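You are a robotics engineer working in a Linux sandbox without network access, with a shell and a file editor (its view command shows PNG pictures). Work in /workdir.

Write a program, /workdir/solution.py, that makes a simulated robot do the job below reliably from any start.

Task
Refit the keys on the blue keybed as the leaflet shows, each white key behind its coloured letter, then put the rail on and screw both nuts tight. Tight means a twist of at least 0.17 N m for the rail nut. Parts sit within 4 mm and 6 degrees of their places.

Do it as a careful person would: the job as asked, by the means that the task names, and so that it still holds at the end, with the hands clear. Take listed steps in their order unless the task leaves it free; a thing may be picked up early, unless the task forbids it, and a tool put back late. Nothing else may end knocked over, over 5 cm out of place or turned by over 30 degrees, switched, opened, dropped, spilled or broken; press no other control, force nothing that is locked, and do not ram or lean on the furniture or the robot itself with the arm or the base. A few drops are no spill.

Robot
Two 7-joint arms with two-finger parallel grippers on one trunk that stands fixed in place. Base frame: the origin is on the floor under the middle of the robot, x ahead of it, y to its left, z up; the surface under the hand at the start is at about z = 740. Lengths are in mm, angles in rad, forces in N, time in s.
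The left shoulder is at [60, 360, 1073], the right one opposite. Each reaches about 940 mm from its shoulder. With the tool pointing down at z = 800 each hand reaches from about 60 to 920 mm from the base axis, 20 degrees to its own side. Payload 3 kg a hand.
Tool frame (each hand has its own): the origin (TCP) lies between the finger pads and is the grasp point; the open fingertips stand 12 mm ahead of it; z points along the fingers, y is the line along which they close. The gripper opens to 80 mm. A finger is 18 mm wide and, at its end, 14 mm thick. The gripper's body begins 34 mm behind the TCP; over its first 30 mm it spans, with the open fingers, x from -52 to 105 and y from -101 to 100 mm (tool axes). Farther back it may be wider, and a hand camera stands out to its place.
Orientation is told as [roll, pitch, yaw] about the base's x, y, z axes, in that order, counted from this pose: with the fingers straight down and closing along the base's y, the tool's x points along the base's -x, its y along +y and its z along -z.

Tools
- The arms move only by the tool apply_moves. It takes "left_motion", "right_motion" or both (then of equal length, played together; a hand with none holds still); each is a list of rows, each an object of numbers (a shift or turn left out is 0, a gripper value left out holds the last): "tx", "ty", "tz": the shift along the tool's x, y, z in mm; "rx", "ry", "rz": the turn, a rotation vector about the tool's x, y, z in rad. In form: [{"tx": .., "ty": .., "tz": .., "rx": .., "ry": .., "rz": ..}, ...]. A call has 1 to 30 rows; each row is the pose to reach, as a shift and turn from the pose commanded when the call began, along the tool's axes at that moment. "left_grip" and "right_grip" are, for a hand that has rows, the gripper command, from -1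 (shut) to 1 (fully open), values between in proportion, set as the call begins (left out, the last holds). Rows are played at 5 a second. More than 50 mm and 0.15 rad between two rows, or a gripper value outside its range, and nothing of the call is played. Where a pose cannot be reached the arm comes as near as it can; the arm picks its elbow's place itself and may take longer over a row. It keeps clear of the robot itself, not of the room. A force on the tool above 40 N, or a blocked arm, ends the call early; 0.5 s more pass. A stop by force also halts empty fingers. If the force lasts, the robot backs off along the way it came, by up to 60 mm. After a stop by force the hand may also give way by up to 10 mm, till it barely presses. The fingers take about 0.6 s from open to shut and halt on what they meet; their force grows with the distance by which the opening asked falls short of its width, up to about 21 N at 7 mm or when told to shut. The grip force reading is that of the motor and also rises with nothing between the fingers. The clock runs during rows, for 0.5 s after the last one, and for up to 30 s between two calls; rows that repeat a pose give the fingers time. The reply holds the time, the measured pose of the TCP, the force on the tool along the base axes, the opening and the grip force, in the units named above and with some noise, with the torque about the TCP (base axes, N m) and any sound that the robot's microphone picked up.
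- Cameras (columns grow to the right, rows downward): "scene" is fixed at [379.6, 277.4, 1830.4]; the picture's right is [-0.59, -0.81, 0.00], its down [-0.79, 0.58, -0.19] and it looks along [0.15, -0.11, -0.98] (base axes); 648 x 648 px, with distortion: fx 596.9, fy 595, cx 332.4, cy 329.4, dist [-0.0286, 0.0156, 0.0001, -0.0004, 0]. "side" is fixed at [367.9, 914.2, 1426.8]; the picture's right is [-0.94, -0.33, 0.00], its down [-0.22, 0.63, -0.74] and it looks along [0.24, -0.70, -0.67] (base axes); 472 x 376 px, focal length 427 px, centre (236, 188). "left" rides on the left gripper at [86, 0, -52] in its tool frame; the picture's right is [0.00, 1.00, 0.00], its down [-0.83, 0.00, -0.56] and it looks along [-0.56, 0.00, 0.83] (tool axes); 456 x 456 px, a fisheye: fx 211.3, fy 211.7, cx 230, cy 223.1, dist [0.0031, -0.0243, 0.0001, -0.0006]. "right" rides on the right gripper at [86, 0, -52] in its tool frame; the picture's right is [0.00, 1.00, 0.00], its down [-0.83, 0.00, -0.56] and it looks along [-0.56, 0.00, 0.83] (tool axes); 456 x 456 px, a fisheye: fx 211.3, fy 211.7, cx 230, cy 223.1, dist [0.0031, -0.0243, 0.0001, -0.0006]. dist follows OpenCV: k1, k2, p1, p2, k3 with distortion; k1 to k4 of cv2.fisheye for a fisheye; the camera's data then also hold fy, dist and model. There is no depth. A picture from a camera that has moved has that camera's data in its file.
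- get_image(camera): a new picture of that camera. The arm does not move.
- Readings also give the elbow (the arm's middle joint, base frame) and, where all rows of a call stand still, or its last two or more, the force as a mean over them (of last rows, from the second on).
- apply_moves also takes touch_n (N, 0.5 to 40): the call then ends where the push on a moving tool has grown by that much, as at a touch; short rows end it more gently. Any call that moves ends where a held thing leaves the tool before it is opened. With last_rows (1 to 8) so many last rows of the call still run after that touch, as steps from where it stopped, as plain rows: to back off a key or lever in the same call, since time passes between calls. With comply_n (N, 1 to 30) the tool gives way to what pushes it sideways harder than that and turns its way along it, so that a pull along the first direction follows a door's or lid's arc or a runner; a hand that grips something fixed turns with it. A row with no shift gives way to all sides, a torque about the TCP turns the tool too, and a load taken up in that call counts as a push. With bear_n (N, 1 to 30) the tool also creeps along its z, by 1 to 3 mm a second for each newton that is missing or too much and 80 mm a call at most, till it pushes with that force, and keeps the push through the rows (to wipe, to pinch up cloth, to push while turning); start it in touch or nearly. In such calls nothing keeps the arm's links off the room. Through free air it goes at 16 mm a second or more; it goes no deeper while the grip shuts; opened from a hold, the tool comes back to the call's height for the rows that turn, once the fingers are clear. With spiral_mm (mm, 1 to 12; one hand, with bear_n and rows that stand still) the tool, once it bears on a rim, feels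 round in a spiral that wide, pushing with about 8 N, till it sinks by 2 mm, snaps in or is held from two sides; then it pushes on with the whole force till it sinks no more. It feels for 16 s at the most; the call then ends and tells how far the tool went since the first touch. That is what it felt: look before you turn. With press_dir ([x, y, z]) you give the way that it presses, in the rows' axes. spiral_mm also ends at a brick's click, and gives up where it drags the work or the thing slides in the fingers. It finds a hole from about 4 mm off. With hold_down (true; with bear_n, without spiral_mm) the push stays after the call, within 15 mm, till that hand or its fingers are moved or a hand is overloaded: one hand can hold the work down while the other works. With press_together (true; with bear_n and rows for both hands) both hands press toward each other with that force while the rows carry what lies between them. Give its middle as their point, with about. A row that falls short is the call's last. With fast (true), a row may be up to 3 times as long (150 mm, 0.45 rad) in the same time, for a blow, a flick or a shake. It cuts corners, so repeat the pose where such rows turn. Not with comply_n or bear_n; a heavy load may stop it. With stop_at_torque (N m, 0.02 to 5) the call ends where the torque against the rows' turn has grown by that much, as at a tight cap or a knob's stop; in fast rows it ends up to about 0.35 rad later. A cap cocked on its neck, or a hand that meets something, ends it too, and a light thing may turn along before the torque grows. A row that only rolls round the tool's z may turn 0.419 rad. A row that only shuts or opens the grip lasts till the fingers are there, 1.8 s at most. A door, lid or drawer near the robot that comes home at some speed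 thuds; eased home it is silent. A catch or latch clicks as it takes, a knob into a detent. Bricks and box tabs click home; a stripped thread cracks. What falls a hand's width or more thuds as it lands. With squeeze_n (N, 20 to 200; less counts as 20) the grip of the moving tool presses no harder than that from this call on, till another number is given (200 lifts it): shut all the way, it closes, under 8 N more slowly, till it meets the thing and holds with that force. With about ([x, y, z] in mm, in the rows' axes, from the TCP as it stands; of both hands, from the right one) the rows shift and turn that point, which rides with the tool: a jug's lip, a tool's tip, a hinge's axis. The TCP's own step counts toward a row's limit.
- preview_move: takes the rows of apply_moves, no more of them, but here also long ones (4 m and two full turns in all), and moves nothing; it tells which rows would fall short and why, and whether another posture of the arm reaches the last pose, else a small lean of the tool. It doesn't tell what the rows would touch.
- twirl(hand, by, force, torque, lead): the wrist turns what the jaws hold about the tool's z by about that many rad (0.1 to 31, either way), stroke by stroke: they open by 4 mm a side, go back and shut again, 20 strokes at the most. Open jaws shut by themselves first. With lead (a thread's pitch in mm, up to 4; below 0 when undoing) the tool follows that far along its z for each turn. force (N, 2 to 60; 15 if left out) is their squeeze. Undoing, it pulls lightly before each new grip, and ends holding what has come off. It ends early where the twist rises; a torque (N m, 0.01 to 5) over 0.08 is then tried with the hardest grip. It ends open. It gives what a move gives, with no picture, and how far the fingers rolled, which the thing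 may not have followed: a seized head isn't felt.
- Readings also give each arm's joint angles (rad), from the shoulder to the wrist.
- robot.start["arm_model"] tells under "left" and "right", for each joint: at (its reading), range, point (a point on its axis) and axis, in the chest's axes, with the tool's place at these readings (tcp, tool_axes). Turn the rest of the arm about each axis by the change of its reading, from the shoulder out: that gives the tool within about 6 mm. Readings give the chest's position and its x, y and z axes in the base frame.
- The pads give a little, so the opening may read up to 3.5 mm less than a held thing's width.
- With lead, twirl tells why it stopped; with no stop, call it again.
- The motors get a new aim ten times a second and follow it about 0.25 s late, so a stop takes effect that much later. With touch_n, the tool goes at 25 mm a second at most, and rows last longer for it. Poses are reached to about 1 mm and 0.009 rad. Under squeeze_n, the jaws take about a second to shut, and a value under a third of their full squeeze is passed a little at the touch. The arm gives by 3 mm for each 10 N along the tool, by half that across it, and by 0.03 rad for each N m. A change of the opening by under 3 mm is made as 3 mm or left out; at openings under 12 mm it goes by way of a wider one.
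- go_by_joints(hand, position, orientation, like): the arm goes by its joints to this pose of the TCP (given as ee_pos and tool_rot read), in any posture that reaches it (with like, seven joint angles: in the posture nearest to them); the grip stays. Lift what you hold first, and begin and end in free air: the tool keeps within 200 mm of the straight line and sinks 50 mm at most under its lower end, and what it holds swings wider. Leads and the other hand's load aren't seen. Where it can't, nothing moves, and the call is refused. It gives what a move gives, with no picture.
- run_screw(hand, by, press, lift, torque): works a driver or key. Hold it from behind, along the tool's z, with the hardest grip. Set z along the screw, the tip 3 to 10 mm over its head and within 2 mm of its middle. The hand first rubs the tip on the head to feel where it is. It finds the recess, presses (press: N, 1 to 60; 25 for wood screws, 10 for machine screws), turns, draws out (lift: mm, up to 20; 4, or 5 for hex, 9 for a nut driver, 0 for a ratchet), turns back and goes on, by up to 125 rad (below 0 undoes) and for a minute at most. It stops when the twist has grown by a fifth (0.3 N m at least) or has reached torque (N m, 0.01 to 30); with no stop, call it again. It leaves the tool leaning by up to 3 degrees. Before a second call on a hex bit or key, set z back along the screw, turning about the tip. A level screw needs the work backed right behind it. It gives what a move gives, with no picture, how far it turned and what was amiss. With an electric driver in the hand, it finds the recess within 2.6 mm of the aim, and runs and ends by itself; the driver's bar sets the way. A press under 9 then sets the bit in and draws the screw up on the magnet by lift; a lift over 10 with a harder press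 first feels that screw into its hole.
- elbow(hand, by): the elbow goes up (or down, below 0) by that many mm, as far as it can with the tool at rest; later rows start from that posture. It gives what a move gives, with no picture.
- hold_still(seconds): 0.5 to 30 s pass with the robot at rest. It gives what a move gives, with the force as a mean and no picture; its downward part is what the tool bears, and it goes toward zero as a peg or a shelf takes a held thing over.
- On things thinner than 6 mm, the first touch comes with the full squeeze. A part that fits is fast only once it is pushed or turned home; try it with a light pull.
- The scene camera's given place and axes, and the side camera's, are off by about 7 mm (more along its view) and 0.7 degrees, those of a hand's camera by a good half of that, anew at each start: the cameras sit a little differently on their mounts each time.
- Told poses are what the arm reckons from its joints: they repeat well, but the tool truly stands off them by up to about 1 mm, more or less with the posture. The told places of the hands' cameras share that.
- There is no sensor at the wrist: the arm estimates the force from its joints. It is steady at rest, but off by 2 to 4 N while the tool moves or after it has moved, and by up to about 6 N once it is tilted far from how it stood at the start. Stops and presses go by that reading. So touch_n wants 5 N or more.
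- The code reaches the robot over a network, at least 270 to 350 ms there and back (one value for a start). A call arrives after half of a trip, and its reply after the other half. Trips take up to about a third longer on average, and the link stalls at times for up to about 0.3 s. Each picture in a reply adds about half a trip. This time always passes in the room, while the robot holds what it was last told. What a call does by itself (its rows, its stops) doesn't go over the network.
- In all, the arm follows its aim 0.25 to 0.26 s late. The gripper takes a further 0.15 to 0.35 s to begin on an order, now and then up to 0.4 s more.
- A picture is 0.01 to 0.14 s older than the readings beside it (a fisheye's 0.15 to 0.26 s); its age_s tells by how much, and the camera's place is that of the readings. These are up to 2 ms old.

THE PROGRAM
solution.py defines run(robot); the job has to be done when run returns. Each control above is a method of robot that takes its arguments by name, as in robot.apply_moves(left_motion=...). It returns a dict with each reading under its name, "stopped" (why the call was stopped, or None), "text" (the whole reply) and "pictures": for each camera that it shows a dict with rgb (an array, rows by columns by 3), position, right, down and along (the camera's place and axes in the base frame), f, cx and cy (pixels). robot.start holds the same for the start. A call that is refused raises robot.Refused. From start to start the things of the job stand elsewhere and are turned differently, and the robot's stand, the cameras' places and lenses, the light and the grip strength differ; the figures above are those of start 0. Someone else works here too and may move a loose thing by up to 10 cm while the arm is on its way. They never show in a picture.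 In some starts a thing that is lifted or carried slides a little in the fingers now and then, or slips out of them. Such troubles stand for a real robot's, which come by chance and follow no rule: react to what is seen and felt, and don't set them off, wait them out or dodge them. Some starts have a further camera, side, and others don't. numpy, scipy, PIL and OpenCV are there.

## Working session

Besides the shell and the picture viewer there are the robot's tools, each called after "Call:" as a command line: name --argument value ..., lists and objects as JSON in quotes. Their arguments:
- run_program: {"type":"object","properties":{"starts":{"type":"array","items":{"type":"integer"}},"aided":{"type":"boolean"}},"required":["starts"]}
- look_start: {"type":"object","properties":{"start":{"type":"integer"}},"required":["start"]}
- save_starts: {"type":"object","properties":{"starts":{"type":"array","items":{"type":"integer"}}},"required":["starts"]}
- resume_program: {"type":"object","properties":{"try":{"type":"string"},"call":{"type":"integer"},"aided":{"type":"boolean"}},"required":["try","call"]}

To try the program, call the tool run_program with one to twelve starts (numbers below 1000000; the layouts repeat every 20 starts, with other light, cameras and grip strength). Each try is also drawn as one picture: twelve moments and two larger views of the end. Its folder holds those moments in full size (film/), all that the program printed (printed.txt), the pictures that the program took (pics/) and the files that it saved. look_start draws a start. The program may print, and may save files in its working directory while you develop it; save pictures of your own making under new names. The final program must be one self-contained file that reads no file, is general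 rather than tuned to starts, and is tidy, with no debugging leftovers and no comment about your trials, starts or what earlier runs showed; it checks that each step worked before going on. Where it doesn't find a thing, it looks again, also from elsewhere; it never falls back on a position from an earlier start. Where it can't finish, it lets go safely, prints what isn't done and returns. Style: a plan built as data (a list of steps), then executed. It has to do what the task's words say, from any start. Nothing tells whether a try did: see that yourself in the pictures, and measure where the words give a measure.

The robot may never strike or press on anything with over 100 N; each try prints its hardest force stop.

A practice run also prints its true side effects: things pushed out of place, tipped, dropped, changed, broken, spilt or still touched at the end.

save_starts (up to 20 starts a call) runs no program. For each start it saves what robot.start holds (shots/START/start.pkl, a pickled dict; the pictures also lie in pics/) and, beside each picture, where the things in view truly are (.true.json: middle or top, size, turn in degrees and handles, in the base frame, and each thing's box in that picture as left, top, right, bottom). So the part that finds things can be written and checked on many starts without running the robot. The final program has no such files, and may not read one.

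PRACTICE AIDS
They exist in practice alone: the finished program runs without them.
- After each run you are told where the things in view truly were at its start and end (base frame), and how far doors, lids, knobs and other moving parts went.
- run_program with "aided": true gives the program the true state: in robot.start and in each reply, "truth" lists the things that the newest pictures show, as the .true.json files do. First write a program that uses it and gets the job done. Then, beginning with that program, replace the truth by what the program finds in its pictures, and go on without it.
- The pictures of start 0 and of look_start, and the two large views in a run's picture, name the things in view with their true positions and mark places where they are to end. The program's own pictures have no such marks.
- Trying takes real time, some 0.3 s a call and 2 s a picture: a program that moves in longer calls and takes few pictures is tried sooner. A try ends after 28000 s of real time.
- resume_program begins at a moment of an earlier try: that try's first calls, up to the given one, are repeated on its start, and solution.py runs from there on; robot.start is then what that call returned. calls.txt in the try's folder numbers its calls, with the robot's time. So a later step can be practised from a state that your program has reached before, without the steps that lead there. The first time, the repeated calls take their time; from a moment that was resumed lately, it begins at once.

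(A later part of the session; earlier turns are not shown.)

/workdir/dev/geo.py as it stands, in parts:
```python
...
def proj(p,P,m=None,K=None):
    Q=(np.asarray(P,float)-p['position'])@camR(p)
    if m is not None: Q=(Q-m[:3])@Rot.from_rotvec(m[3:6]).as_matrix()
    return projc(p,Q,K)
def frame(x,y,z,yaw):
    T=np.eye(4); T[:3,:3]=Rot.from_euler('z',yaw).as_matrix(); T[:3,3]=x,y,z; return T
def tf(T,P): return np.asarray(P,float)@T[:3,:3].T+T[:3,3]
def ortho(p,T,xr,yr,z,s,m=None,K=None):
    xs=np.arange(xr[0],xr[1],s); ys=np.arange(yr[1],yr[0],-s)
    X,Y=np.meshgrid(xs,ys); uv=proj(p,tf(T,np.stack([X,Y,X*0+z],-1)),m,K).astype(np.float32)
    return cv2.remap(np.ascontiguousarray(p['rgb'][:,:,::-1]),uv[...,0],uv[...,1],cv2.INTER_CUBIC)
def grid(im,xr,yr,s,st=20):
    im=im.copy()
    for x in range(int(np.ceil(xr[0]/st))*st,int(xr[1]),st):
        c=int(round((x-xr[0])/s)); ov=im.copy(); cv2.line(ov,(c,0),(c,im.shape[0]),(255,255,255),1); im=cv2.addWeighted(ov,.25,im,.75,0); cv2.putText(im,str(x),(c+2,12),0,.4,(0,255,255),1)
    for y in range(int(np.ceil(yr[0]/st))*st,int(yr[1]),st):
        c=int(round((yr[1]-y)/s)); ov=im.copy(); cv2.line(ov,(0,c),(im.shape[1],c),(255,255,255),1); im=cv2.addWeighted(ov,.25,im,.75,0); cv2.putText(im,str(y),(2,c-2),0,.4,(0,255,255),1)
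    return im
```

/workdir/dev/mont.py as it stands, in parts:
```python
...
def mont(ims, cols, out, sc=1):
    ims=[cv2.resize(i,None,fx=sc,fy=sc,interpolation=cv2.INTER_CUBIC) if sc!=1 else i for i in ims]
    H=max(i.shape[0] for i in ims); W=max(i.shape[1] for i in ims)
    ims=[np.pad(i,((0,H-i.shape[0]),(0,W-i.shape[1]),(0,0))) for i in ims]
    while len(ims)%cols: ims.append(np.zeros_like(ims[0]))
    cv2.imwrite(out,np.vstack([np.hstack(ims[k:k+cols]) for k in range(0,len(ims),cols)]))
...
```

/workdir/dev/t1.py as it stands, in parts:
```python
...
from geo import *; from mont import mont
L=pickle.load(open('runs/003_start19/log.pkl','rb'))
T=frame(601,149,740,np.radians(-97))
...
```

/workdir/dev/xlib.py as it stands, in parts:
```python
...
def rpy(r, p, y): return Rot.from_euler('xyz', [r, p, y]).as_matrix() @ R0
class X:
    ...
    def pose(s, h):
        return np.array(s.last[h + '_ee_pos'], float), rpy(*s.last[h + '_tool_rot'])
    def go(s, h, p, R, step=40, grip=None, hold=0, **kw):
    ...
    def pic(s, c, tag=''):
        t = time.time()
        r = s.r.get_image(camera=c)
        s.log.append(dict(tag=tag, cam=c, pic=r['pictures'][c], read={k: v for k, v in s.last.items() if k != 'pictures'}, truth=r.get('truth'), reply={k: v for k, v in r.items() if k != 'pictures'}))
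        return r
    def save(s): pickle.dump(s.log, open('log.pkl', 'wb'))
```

View /workdir/v/a.png

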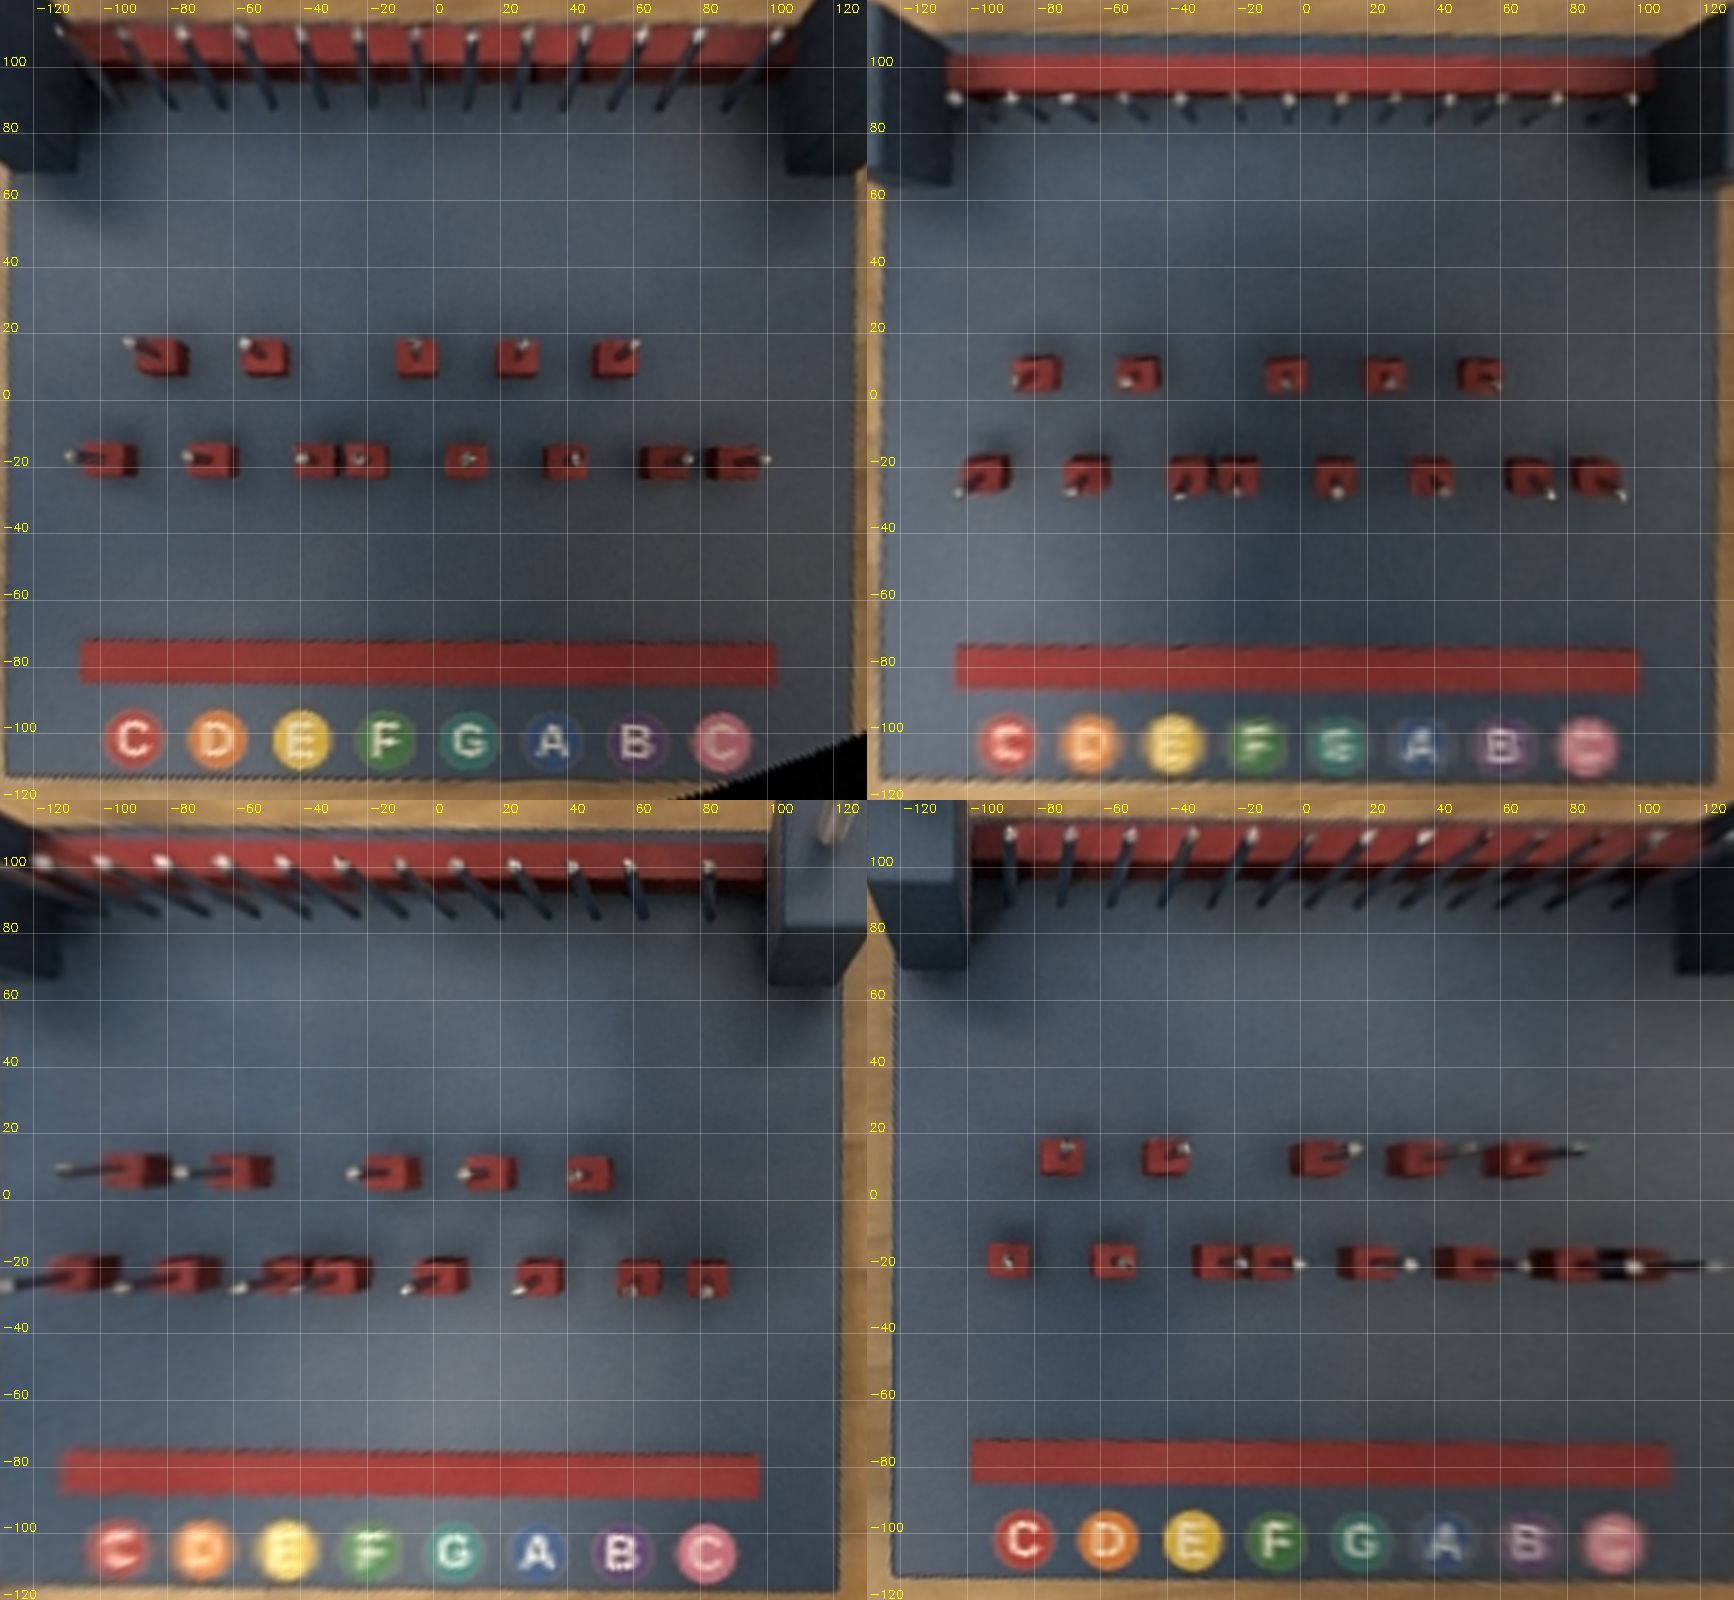

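```bash
cd /workdir; cat > dev/t2.py <<'EOF'
import sys; sys.path.insert(0,'dev')
from geo import *; from mont import mont
from scipy.optimize import least_squares
from scipy import ndimage as ndi
L=pickle.load(open('runs/003_start19/log.pkl','rb'))
T0=frame(601,149,740,np.radians(-97))
xr=(-130,130);yr=(-120,120);s=.3
def o2p(i,c,r,off):  # montage pixel to picture pixel
    x=xr[0]+(c-off[0])*s; y=yr[1]-(r-off[1])*s
    return proj(L[i]['pic'],tf(T0,[x,y,10]))
obs={1:((0,0),dict(d0=(134,739),d7=(721,742),w0=(69,456),w4=(469,459),w7=(766,460),b0=(128,343),b4=(636,344),r0=(60,32),r6=(416,35),r12=(777,35))),
8:((867,0),dict(d0=(1007,743),d7=(1587,747),w0=(959,493),w4=(1338,492),w7=(1622,495),b0=(1018,381),b4=(1497,385),r0=(955,98),r6=(1289,99),r12=(1633,100))),
13:((0,800),dict(d0=(118,1549),d7=(706,1553),w4=(406,1290),w7=(707,1292),b0=(64,1169),b4=(576,1175),r0=(42,861),r6=(401,865),r12=(708,866))),
17:((867,800),dict(d0=(1023,1538),d7=(1614,1543),w0=(1008,1261),w4=(1411,1265),w7=(1715,1266),b0=(1067,1146),b4=(1578,1149),r0=(1011,834),r6=(1367,837)))}
names=list(obs[1][1])
init=dict(d0=(-84,-98,12),d7=(84,-98,12),w0=(-89,-20,40),w4=(9,-20,40),w7=(84,-20,40),b0=(-75,10,40),b4=(51,10,40),r0=(-89,85,45),r6=(-5,85,45),r12=(84,85,45))
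O=[(i,names.index(n),o2p(i,*cr,off)) for i,(off,d) in obs.items() for n,cr in d.items()]
def res(v):
    m=v[:6]; P=v[6:].reshape(-1,3)
    return np.r_[np.concatenate([proj(L[i]['pic'],tf(T0,P[j]),m)-u for i,j,u in O]),m[:3]/8,m[3:]/.02]
r=least_squares(res,np.r_[np.zeros(6),np.array([init[n] for n in names]).ravel()])
print(r.x[:6],np.sqrt(np.mean(r.fun**2)))
for n,p in zip(names,r.x[6:].reshape(-1,3)): print(n,p.round(1))
EOF
python3 dev/t2.py
```

```text
[-1.67109769 -0.76914761  1.59384666 -0.00178893  0.00626513 -0.02265332] 1.0620038842615718
d0 [-80.2 -98.3  19.1]
d7 [ 84.2 -94.2  21.6]
w0 [-86.4 -19.8  40.7]
w4 [ 11.1 -18.3  42.6]
w7 [ 83.  -16.9  44. ]
b0 [-72.5   8.5  41.5]
b4 [51.  10.4 42.8]
r0 [-88.8  84.   39.8]
r6 [-1.  87.3 36.1]
r12 [81.1 82.2 49. ]
```

```bash
cd /workdir; cat >> dev/t2.py <<'EOF'
r=least_squares(res,r.x,loss='cauchy',f_scale=.3)
print(r.x[:6],np.sqrt(np.mean(r.fun**2)))
for n,p in zip(names,r.x[6:].reshape(-1,3)): print(n,p.round(1))
for (i,j,u),e in zip(O,r.fun[:-6].reshape(-1,2)): 
    if np.hypot(*e)>.6: print(i,names[j],e.round(1))
EOF
python3 dev/t2.py
```

```text
[-1.67109769 -0.76914761  1.59384666 -0.00178893  0.00626513 -0.02265332] 1.0620038842615718
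d0 [-80.2 -98.3  19.1]
d7 [ 84.2 -94.2  21.6]
w0 [-86.4 -19.8  40.7]
w4 [ 11.1 -18.3  42.6]
w7 [ 83.  -16.9  44. ]
b0 [-72.5   8.5  41.5]
b4 [51.  10.4 42.8]
r0 [-88.8  84.   39.8]
r6 [-1.  87.3 36.1]
r12 [81.1 82.2 49. ]
[-1.23939664e+00 -1.19510403e+00  3.03391203e+00  8.37221504e-04
  1.39968554e-03  2.73335515e-03] 1.8646015978497839
d0 [-83.  -95.8  19.1]
d7 [ 81.2 -97.   19.2]
w0 [-86.7 -17.9  42.4]
w4 [  9.8 -18.8  41.3]
w7 [ 82.  -19.2  41.6]
b0 [-72.5  10.   40.7]
b4 [50.5  9.  40.9]
r0 [-86.1  85.9  40.7]
r6 [-2.6 81.4 44.9]
r12 [82.5 80.6 45.7]
1 b0 [-0.9  0.2]
1 r0 [-3.4 -0.1]
8 r0 [-2.4  2.8]
13 r0 [0.1 5.2]
13 r6 [ 1.9 15. ]
17 r0 [0.7 0. ]
```

```bash
cd /workdir; cat > dev/ba.py <<'EOF'
import sys; sys.path.insert(0,'dev')
from geo import *; from mont import mont
from scipy.optimize import least_squares
from scipy import ndimage as ndi
def line(a,b,out,w,n,trim=.1):
    a=np.array(a,float);b=np.array(b,float); s=np.linspace(trim,1-trim,n)[:,None]
    return np.hstack([a+(b-a)*s,np.tile((b-a)/np.linalg.norm(b-a),(n,1)),np.tile(out,(n,1)),np.tile(w,(n,1))])
def rect(x0,x1,y0,y1,z,w,nx,ny,sides='fblr',trim=.15):
    o=[]
    if 'f' in sides:o.append(line((x0,y0,z),(x1,y0,z),(0,-1,0),w,nx,trim))
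    if 'b' in sides:o.append(line((x0,y1,z),(x1,y1,z),(0,1,0),w,nx,trim))
    if 'l' in sides:o.append(line((x0,y0,z),(x0,y1,z),(-1,0,0),w,ny,trim))
    if 'r' in sides:o.append(line((x1,y0,z),(x1,y1,z),(1,0,0),w,ny,trim))
    return np.vstack(o)
def circ(x,y,z,r,w,n=16):
    a=np.arange(n)*2*np.pi/n; c,s=np.cos(a),np.sin(a)
    return np.c_[x+r*c,y+r*s,z+0*c,-s,c,0*c,c,s,0*c,np.tile(w,(n,1))]
def measure(p,T,S,m,K,R,gam=1):
    im=(p['rgb'].astype(np.float32)/255)**gam*255
    u=proj(p,tf(T,S[:,:3]),m,K); t=proj(p,tf(T,S[:,:3]+S[:,3:6]*.1),m,K)-u; o=proj(p,tf(T,S[:,:3]+S[:,6:9]*.1),m,K)-u
    t/=np.linalg.norm(t,axis=1)[:,None]; n=np.c_[-t[:,1],t[:,0]]; n*=np.sign((n*o).sum(1))[:,None]
    d=np.arange(-R-1.5,R+1.6,.25); pr=0
    for k in (-1,0,1):
        q=(u[:,None]+n[:,None]*d[None,:,None]+t[:,None]*k).astype(np.float32)
        pr=pr+cv2.remap(im,q[...,0],q[...,1],cv2.INTER_CUBIC)/3
    pr=(pr*S[:,None,9:12]).sum(-1)
    g=-ndi.gaussian_filter1d(pr,2.5,axis=1,order=1,mode='nearest')*4
    k=np.argmax(g[:,5:-5],1)+5; i=np.arange(len(S)); a,b,c=g[i,k-1],g[i,k],g[i,k+1]
    off=d[k]+.25*.5*(a-c)/np.minimum(a-2*b+c,-1e-6)
    ok=(b>a)&(b>c)&(b>4)&(np.hypot(u[:,0]-228,u[:,1]-228)<215)&(u[:,1]<335)&~((u[:,1]>282)&(np.abs(u[:,0]-230)>65))
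    return u+n*off[:,None],n,ok,b
def tips(p,T,P,m,K,R):
    g=p['rgb'].astype(np.float32)[:,:,1]; g=ndi.gaussian_filter(g,.8)-ndi.gaussian_filter(g,3)
    u=proj(p,tf(T,P),m,K); out=u.copy(); ok=np.zeros(len(u),bool)
    for j,(x,y) in enumerate(u):
        if np.hypot(x-228,y-228)>210 or y>300: continue
        x0,y0=int(round(x))-R,int(round(y))-R; w=g[y0:y0+2*R+1,x0:x0+2*R+1]; r,c=np.unravel_index(w.argmax(),w.shape)
        if w.max()<15 or min(r,c)==0 or max(r,c)==2*R: continue
        w=np.clip(g[y0+r-2:y0+r+3,x0+c-2:x0+c+3]-w.max()*.3,0,None); cy,cx=ndi.center_of_mass(w); out[j]=x0+c-2+cx,y0+r-2+cy; ok[j]=True
    return out,ok
EOF
cat > dev/t3.py <<'EOF'
from ba import *
L=pickle.load(open('runs/003_start19/log.pkl','rb'))[:20]
g0=dict(H=19,fz=20,fx0=-99,fx1=99,fy0=-81,fy1=-68,dy=-96.5,dp=23.5,dx=0,dr=8.3,wy=-18.7,by=9.5,ry=83,wz=41.5,rz=44,sp=13.7,x0=-87.1,x12=82.2,bz=28,bw=5.8,bl=5,px=120,py=107.5,rfz=28,rfy0=88,rfy1=99)
names=list(g0); RED=(1,-.5,-.5)
DC=[(1,-.3,-.4),(.8,.2,-.4),(.7,.5,-.4),(0,.7,-.9),(-.5,1,-.2),None,None,(1,.1,.2)]
def model(g):
    xs=np.r_[g['x0']+g['sp']*np.arange(12),g['x12']]; isb=np.isin(np.arange(13),[1,3,6,8,10]); ys=np.where(isb,g['by'],g['wy'])
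    S=[rect(g['fx0'],g['fx1'],g['fy0'],g['fy1'],g['fz'],RED,20,3)]
    S+=[circ((i-3.5)*g['dp']+g['dx'],g['dy'],g['H'],g['dr'],DC[i]) for i in range(8) if DC[i]]
    S+=[rect(x-g['bw'],x+g['bw'],y-g['bl'],y+g['bl'],g['bz'],RED,2,2,trim=.25) for x,y in zip(xs,ys)]
    S+=[line((-g['px'],-g['py'],g['H']),(g['px'],-g['py'],g['H']),(0,-1,0),(-.7,-.3,.3),20)]
    S+=[line((s*g['px'],-g['py'],g['H']),(s*g['px'],60,g['H']),(s,0,0),(-.7,-.3,.3),15) for s in (-1,1)]
    S+=[rect(-95,95,g['rfy0'],g['rfy1'],g['rfz'],RED,15,3,'fb')]
    return np.vstack(S),np.r_[np.c_[xs,ys,xs*0+g['wz']],np.c_[xs,xs*0+g['ry'],xs*0+g['rz']]]
nv=len(L)
v0=np.r_[601,149,np.radians(-97),-1.2,-1.2,3,.001,.001,.003,np.zeros(6),list(g0.values()),np.zeros(nv*6)]
ng=len(names)
def un(v): return frame(v[0],v[1],740,v[2]),v[3:9],v[9:15],dict(zip(names,v[15:15+ng])),v[15+ng:].reshape(-1,6)
sig=np.r_[[5,5,.1],[4]*3,[.01]*3,[2,2,1,1,.01,.01],[{'dx':.001,'py':.001}.get(n,4) for n in names],np.tile([.4]*3+[.001]*3,nv)]
v=v0.copy()
for R in (4,3,2,1.5,1.5):
    T,m,K,g,dl=un(v); S,P=model(g); M=[]
    for i,l in enumerate(L):
        q,n,ok,b=measure(l['pic'],T,S,m+dl[i],K,R); 
        C=np.linalg.inv(T)@np.r_[l['pic']['position'],1]
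        side=((C[:3]-S[:,:3])*S[:,6:9]).sum(1)
        flat=S[:,2]<g['H']+.01; flat&=(np.abs(S[:,0])<119)&(S[:,1]>-107)
        ok&=flat|(side<2)
        qt,okt=tips(l['pic'],T,P,m+dl[i],K,int(max(R,3))); M.append((q,n,ok,qt,okt))
    def res(v):
        T,m,K,g,dl=un(v); S,P=model(g); r=[]
        for i,(l,(q,n,ok,qt,okt)) in enumerate(zip(L,M)):
            r.append(((proj(l['pic'],tf(T,S[ok,:3]),m+dl[i],K)-q[ok])*n[ok]).sum(1)); r.append((proj(l['pic'],tf(T,P[okt]),m+dl[i],K)-qt[okt]).ravel()*.6)
        return np.concatenate(r)
    for it in range(2):
        r=res(v); J=np.array([(res(v+np.eye(len(v))[k]*sig[k]*1e-3)-r)/1e-3 for k in range(len(v))]).T
        w=1/(1+(r/(R*.2))**2)**2/.25**2
        A=J.T@(J*w[:,None])+np.eye(len(v)); v=v-sig*np.linalg.solve(A,J.T@(w*r)+(v-v0)/sig)
    print(R,len(r),np.median(np.abs(r)))
T,m,K,g,dl=un(v); sd=np.sqrt(np.diag(np.linalg.inv(A)))*sig
print(v[:2],np.degrees(v[2]),m.round(4),K.round(4)); print({k:(round(float(x),2),round(float(s),2)) for (k,x),s in zip(g.items(),sd[15:])}); print(dl.std(0))
pickle.dump((T,m,K,g,dl),open('dev/ba19.pkl','wb'))
EOF
cd /workdir; PYTHONPATH=dev python3 dev/t3.py
```

```text
Traceback (most recent call last):
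  File "/workdir/dev/t3.py", line 1, in <module>
    from ba import *
  File "/workdir/dev/ba.py", line 2, in <module>
    from geo import *; from mont import mont
    ^^^^^^^^^^^^^^^^^
  File "/workdir/dev/geo.py", line 1, in <module>
    import numpy as np, cv2, pickle
ModuleNotFoundError: No module named 'cv2'
```

```bash
cd /workdir; echo $PYTHONPATH; time python3 dev/t3.py
```

```text
4 4739 0.20750975715670886
3 4735 0.1626126294008489
2 4747 0.15671074189359255
1.5 4742 0.15140028419332913
1.5 4740 0.14886385210754605
[600.46995808 148.83980462] -97.18204058771472 [-1.5536e+00 -2.1017e+00  2.8503e+00 -1.4000e-03  6.1000e-03 -7.0000e-04] [-2.021e-01 -4.582e-01  5.189e-01 -5.020e-01 -4.000e-04  0.000e+00]
{'H': (18.7, 0.88), 'fz': (19.84, 0.88), 'fx0': (-97.0, 0.15), 'fx1': (96.98, 0.14), 'fy0': (-80.1, 0.06), 'fy1': (-68.24, 0.07), 'dy': (-96.2, 0.04), 'dp': (23.54, 0.03), 'dx': (-0.0, 0.0), 'dr': (8.12, 0.01), 'wy': (-18.16, 0.13), 'by': (9.84, 0.17), 'ry': (81.7, 0.28), 'wz': (41.21, 0.89), 'rz': (45.96, 0.89), 'sp': (13.65, 0.02), 'x0': (-85.89, 0.13), 'x12': (82.16, 0.12), 'bz': (27.13, 0.88), 'bw': (5.48, 0.03), 'bl': (4.47, 0.02), 'px': (119.24, 0.17), 'py': (107.5, 0.0), 'rfz': (28.45, 0.89), 'rfy0': (88.0, 4.0), 'rfy1': (96.47, 0.32)}
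[0.0906639  0.17778791 0.18986287 0.00044604 0.0005465  0.00044386]
real	0m11.059s
user	0m11.412s
sys	0m0.302s
```

```bash
cd /workdir; python3 - <<'EOF'
import re
s=open('dev/t3.py').read()
s=s.replace("names=list(g0);","g0.update({f'x{i}':-85.9+13.65*i for i in range(12)}); g0.update({f'r{i}':-85.9+13.65*i for i in range(12)}); g0.update(r12=82.2,H=18.5,fx0=-97,fx1=97,fy0=-80,wy=-18.2,ry=81.7,rz=46,bz=27,bw=5.5,bl=4.5,rfy1=96.5,rfy0=86,z0=0)\nnames=list(g0);")
s=s.replace("xs=np.r_[g['x0']+g['sp']*np.arange(12),g['x12']];","xs=np.array([g[f'x{i}'] for i in range(13)]); xr=np.array([g[f'r{i}'] for i in range(13)]);")
s=s.replace("np.c_[xs,xs*0+g['ry']","np.c_[xr,xs*0+g['ry']")
open('dev/t3.py','w').write(s)
EOF
python3 dev/t3.py | tail -3
cat > dev/t4.py <<'EOF'
from ba import *
L=pickle.load(open('runs/003_start19/log.pkl','rb'))
T,m,K,g,dl=pickle.load(open('dev/ba19.pkl','rb'))
# vertical slices: plane y=const seen as x-z, plane x=const seen as y-z
def sl(i,kind,c,ar,zr,s=.15):
    A,Z=np.meshgrid(np.arange(ar[0],ar[1],s),np.arange(zr[1],zr[0],-s))
    P=np.stack([A,A*0+c,Z] if kind=='y' else [A*0+c,A,Z],-1)
    uv=proj(L[i]['pic'],tf(T,P),m+dl[i],K).astype(np.float32)
    im=cv2.remap(np.ascontiguousarray(L[i]['pic']['rgb'][:,:,::-1]),uv[...,0],uv[...,1],cv2.INTER_CUBIC)
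    return grid(cv2.convertScaleAbs(im,alpha=1.5),ar,zr,s,10)
mont([sl(7,'y',82,(50,130),(0,95)),sl(6,'y',82,(-130,-50),(0,95)),sl(14,'x',-109,(40,120),(0,95)),sl(3,'y',-18.2,(-50,30),(0,95)),sl(9,'y',-107.5,(-50,30),(-20,75)),sl(18,'x',109,(40,120),(0,95))],3,'v/a.png')
EOF
python3 dev/t4.py
```

```text
[600.51609459 148.95964215] -97.12455870024306 [-1.6168e+00 -1.9793e+00  2.9733e+00 -8.0000e-04  6.0000e-03 -1.5000e-03] [-2.160e-01 -5.401e-01  3.255e-01 -5.108e-01 -0.000e+00 -2.000e-04]
{'H': (18.69, 0.88), 'fz': (19.82, 0.88), 'fx0': (-96.98, 0.14), 'fx1': (96.94, 0.14), 'fy0': (-80.1, 0.06), 'fy1': (-68.23, 0.07), 'dy': (-96.19, 0.04), 'dp': (23.53, 0.03), 'dx': (-0.0, 0.0), 'dr': (8.12, 0.01), 'wy': (-18.16, 0.13), 'by': (9.84, 0.17), 'ry': (81.65, 0.28), 'wz': (41.18, 0.88), 'rz': (45.97, 0.89), 'sp': (13.7, 4.0), 'x0': (-86.99, 0.13), 'x12': (82.17, 0.12), 'bz': (27.11, 0.88), 'bw': (5.44, 0.02), 'bl': (4.47, 0.02), 'px': (119.18, 0.17), 'py': (107.5, 0.0), 'rfz': (28.25, 0.89), 'rfy0': (86.0, 4.0), 'rfy1': (96.59, 0.31), 'x1': (-72.84, 0.11), 'x2': (-58.8, 0.09), 'x3': (-44.67, 0.08), 'x4': (-30.52, 0.06), 'x5': (-16.57, 0.05), 'x6': (-3.32, 0.04), 'x7': (10.07, 0.04), 'x8': (23.55, 0.05), 'x9': (36.93, 0.07), 'x10': (50.4, 0.08), 'x11': (63.8, 0.1), 'r0': (-86.72, 0.23), 'r1': (-72.53, 0.2), 'r2': (-58.7, 0.16), 'r3': (-44.48, 0.15), 'r4': (-30.39, 0.14), 'r5': (-16.73, 0.14), 'r6': (-3.41, 0.15), 'r7': (10.01, 0.14), 'r8': (23.63, 0.13), 'r9': (36.91, 0.15), 'r10': (50.18, 0.21), 'r11': (63.68, 0.17), 'r12': (81.86, 0.2), 'z0': (0.0, 4.0)}
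[0.09613359 0.15975752 0.1863188  0.00044656 0.00051083 0.00057973]
```

View /workdir/v/a.png

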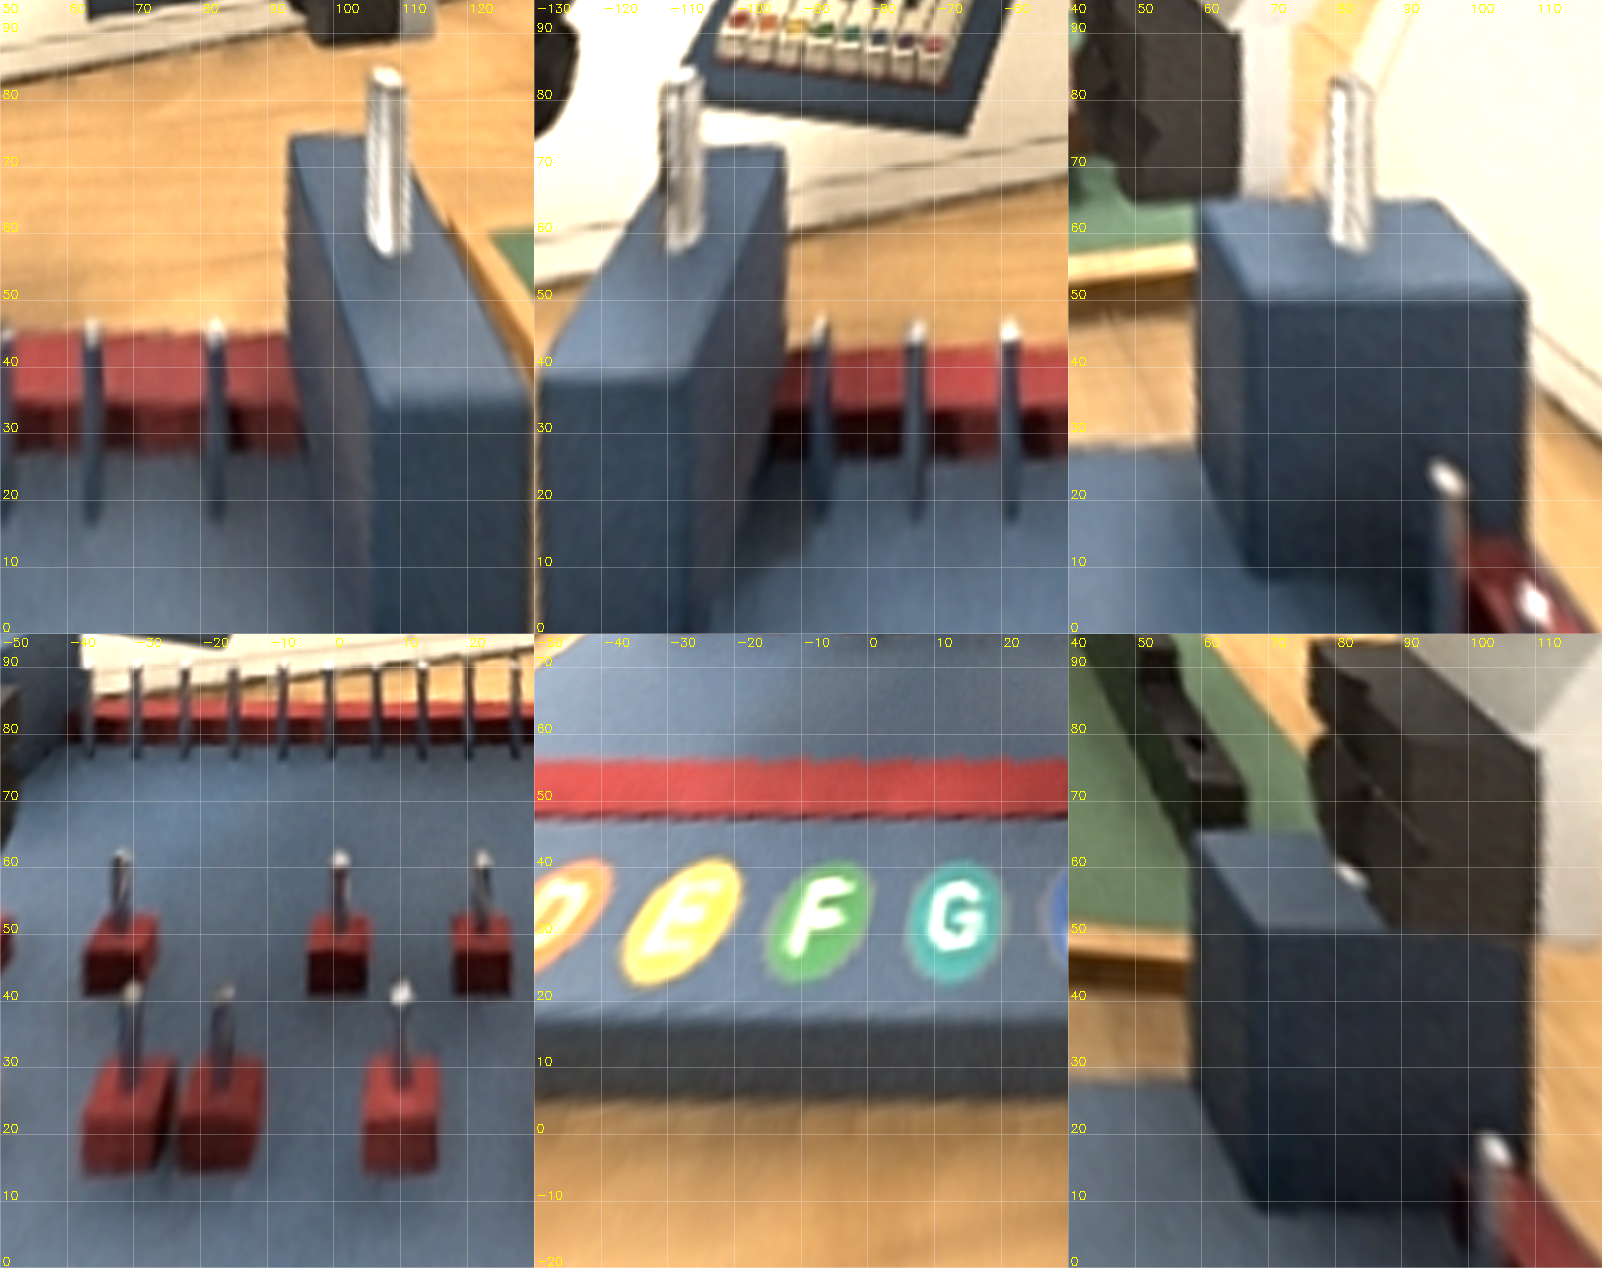

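```bash
cd /workdir; cat > dev/t5.py <<'EOF'
from ba import *
L=pickle.load(open('runs/003_start19/log.pkl','rb'))
T,m,K,g,dl=pickle.load(open('dev/ba19.pkl','rb'))
m=m+np.array([0,0.39,-0.57,0,0,0])*-1
s=.15; ims=[]
def o(i,x,y,z,yr=(-95,95),xr=(-20,20),yaw=-90,al=1): 
    return grid(cv2.convertScaleAbs(ortho(L[i]['pic'],frame(x,y,749,np.radians(yaw)),xr,yr,z,s,m,K),alpha=al),xr,yr,s,10)
ims=[o(21,520,473,20),o(24,520,473,20),o(22,520,426,20),o(23,520,567,20),o(22,546-26,379,31,al=2.2),o(22,546-26,379,20,al=2.2),o(25,546-26,379,20,al=2.2)]
mont(ims,7,'v/a.png')
EOF
python3 dev/t5.py
```

```text
(no output)
```

View /workdir/v/a.png

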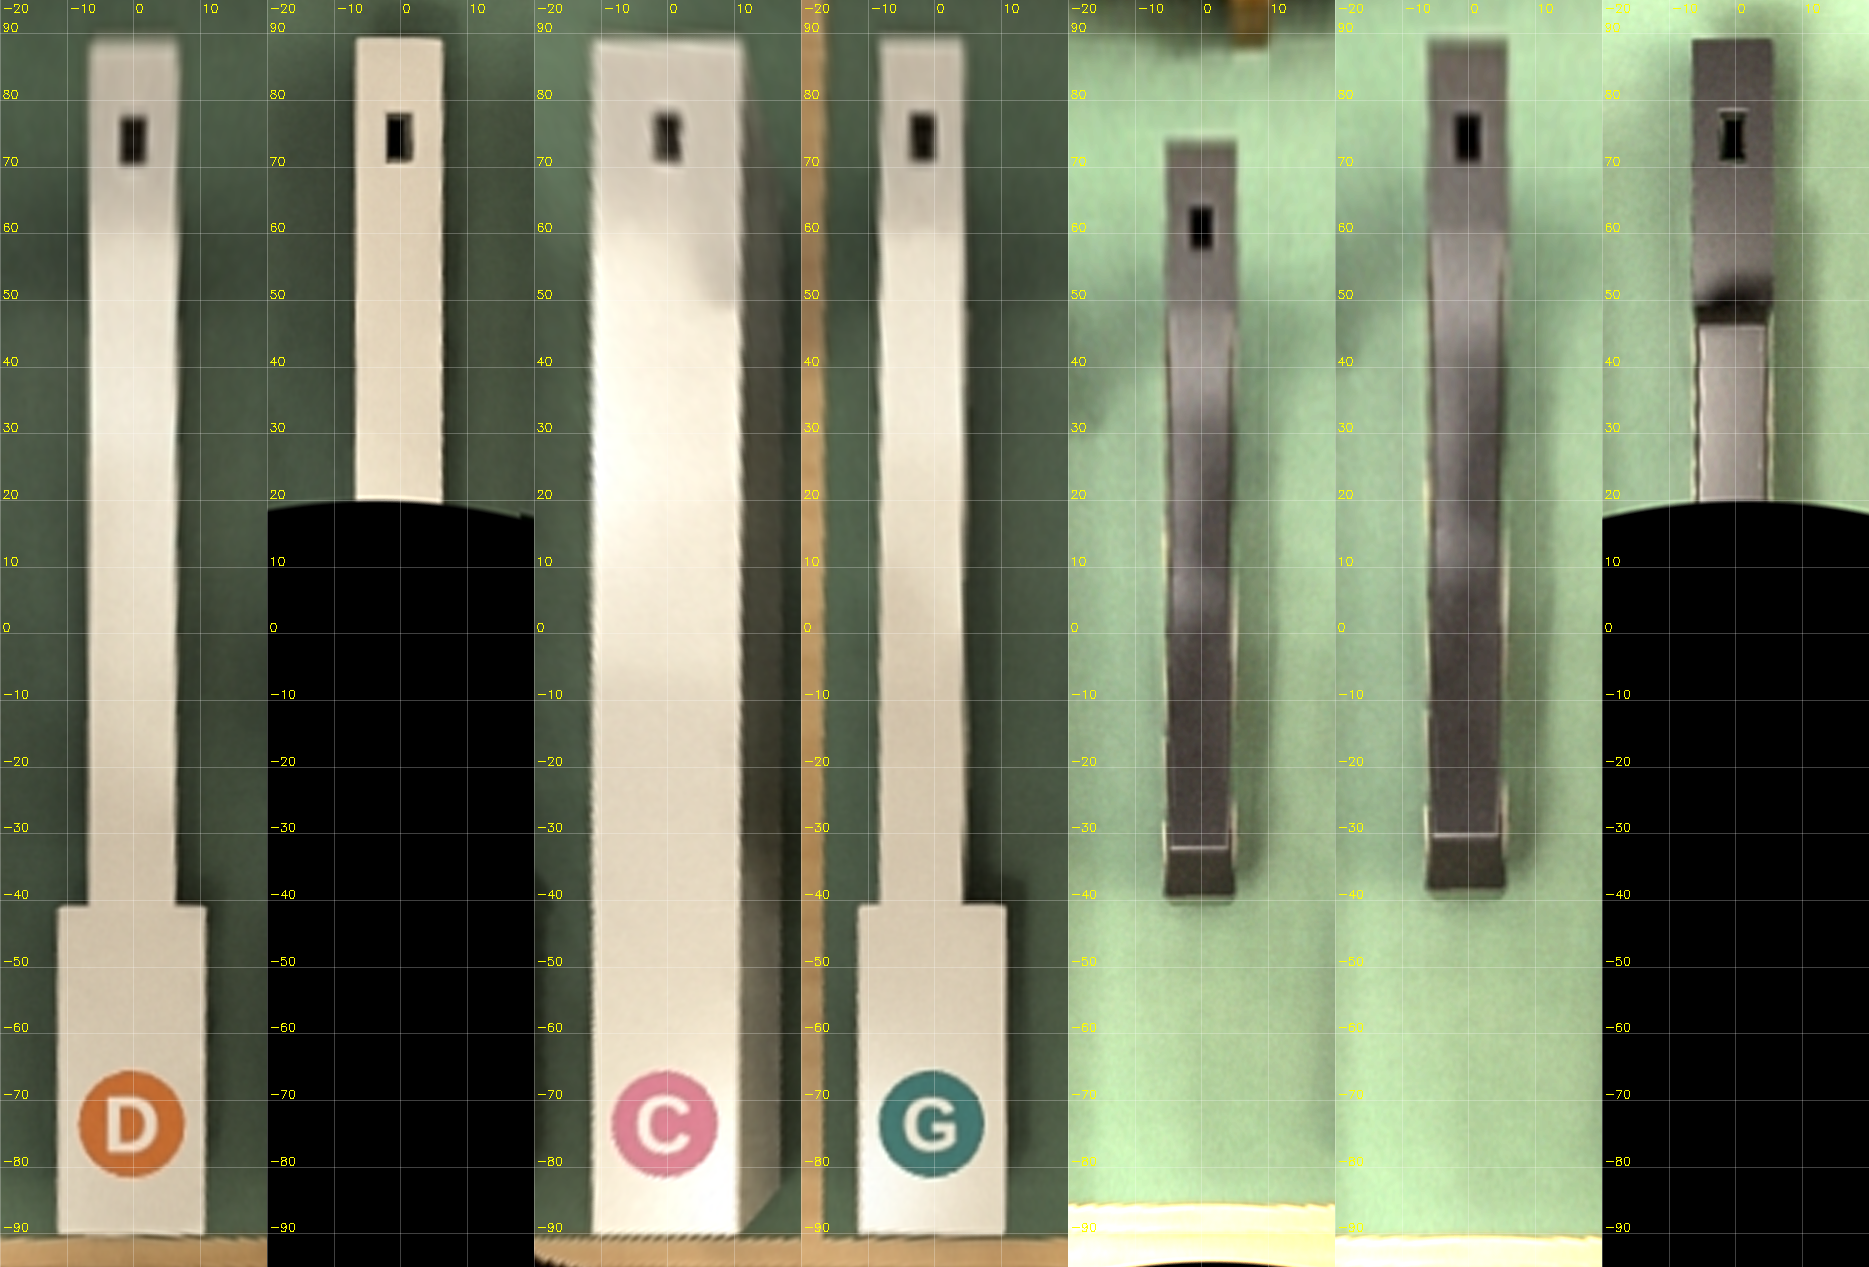

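```bash
cd /workdir; cat dev/xlib.py > solution.py; cat >> solution.py <<'EOF'
def run(robot):
    x = X(robot)
    yaw = np.radians(-97.12); B = np.array([600.5, 149.0, 740]); RB = Rot.from_euler('z', yaw).as_matrix()
    def bed(a, b, c): return B + RB @ np.array([a, b, c])
    Rb = rpy(0, 0, yaw + np.pi / 2); Rd = rpy(0, 0, 0)
    g = lambda w: w / 40 - 1
    x.go('right', [450, -250, 950], Rd)
    def pick(h, p, R, w):
        p = np.array(p, float)
        x.go(h, p + [0, 0, 70], R, grip=g(w)); x.go(h, p + [0, 0, 25], R); x.pic(h, 'pre')
        x.go(h, p, R, step=10); x.go(h, p, R, grip=-1, hold=3); x.pic(h, 'held')
        x.go(h, p + [0, 0, 70], R, step=25); x.pic(h, 'lifted')
    def place(h, p, R, w, up=22):
        x.go(h, p + [0, 0, 50], R); x.pic(h, 'high')
        x.go(h, p + [0, 0, up], R, step=10, hold=1)
        q = p + [0, 0, up] - x.pose(h)[0]; q[2] = 0
        x.go(h, p + [0, 0, up] + q, R, hold=1); x.pic(h, 'hover')
        x.go(h, p + q, R, step=4, touch_n=6, hold=2); x.pic(h, 'down')
        print(x.go(h, x.cmd[h][0], R, grip=g(w), hold=3)['text'].split('\n')[-1])
        x.go(h, p + [0, 0, 50], R); x.pic(h, 'after')
    pick('left', [515, 473, 772], Rd, 26)
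    x.go('left', [515, 300, 900], Rd)
    x.go('left', [515, 100, 1000], rpy(-1.2, 0, 0))
    x.go('right', [560, -130, 1000], rpy(1.2, 0, 0)); x.pic('right', 'under')
    x.go('right', [600, -90, 990], rpy(1.3, 0, 0)); x.pic('right', 'under')
    x.go('right', [560, -200, 1000], rpy(1.2, 0, 0))
    x.go('left', [515, 150, 900], Rd)
    x.go('right', [450, -250, 950], Rd)
    place('left', bed(-58.75, 2, 46 + 12 + 1.5), Rb, 20, 14)
    x.go('left', [515, 332, 850], Rd)
    pick('left', [515, 332 - 4.7, 772], Rd, 26)
    x.go('left', [515, 332, 850], Rd)
    place('left', bed(-30.55, 2, 46 + 12 + 1.5), Rb, 20, 14)
    x.go('left', [515, 332, 860], Rd)
    pick('left', [536, 379, 780 + 12 - 9], Rd, 26)
    x.go('left', [536, 379, 860], Rd)
    place('left', bed(-44.65, 23, 57 + 12 + 1), Rb, 20, 14)
    x.go('left', [600, 332, 880], Rd)
    x.go('left', [680, 450, 880], rpy(0, 0, np.pi / 2))
    pick('left', [680, 450, 769], rpy(0, 0, np.pi / 2), 55)
    x.go('left', [680, 450, 900], rpy(0, 0, np.pi / 2))
    place('left', bed(0, 82, 70.5), rpy(0, 0, yaw + np.pi), 50, 30)
    x.go('left', [600, 400, 950], Rd)
    x.go('right', [672, -217, 900], Rd)
    pick('right', [672, -217, 749 + 15], Rd, 45)
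    x.go('right', [672, -217, 900], Rd)
    x.go('right', bed(108, 82, 130), Rd); x.pic('right', 'nut')
    x.go('right', bed(108, 82, 102), Rd); x.pic('right', 'nut')
    x.go('right', bed(108, 82, 92), Rd, step=3, touch_n=5); x.pic('right', 'nut')
    x.save()
EOF
```

```text
(no output)
```

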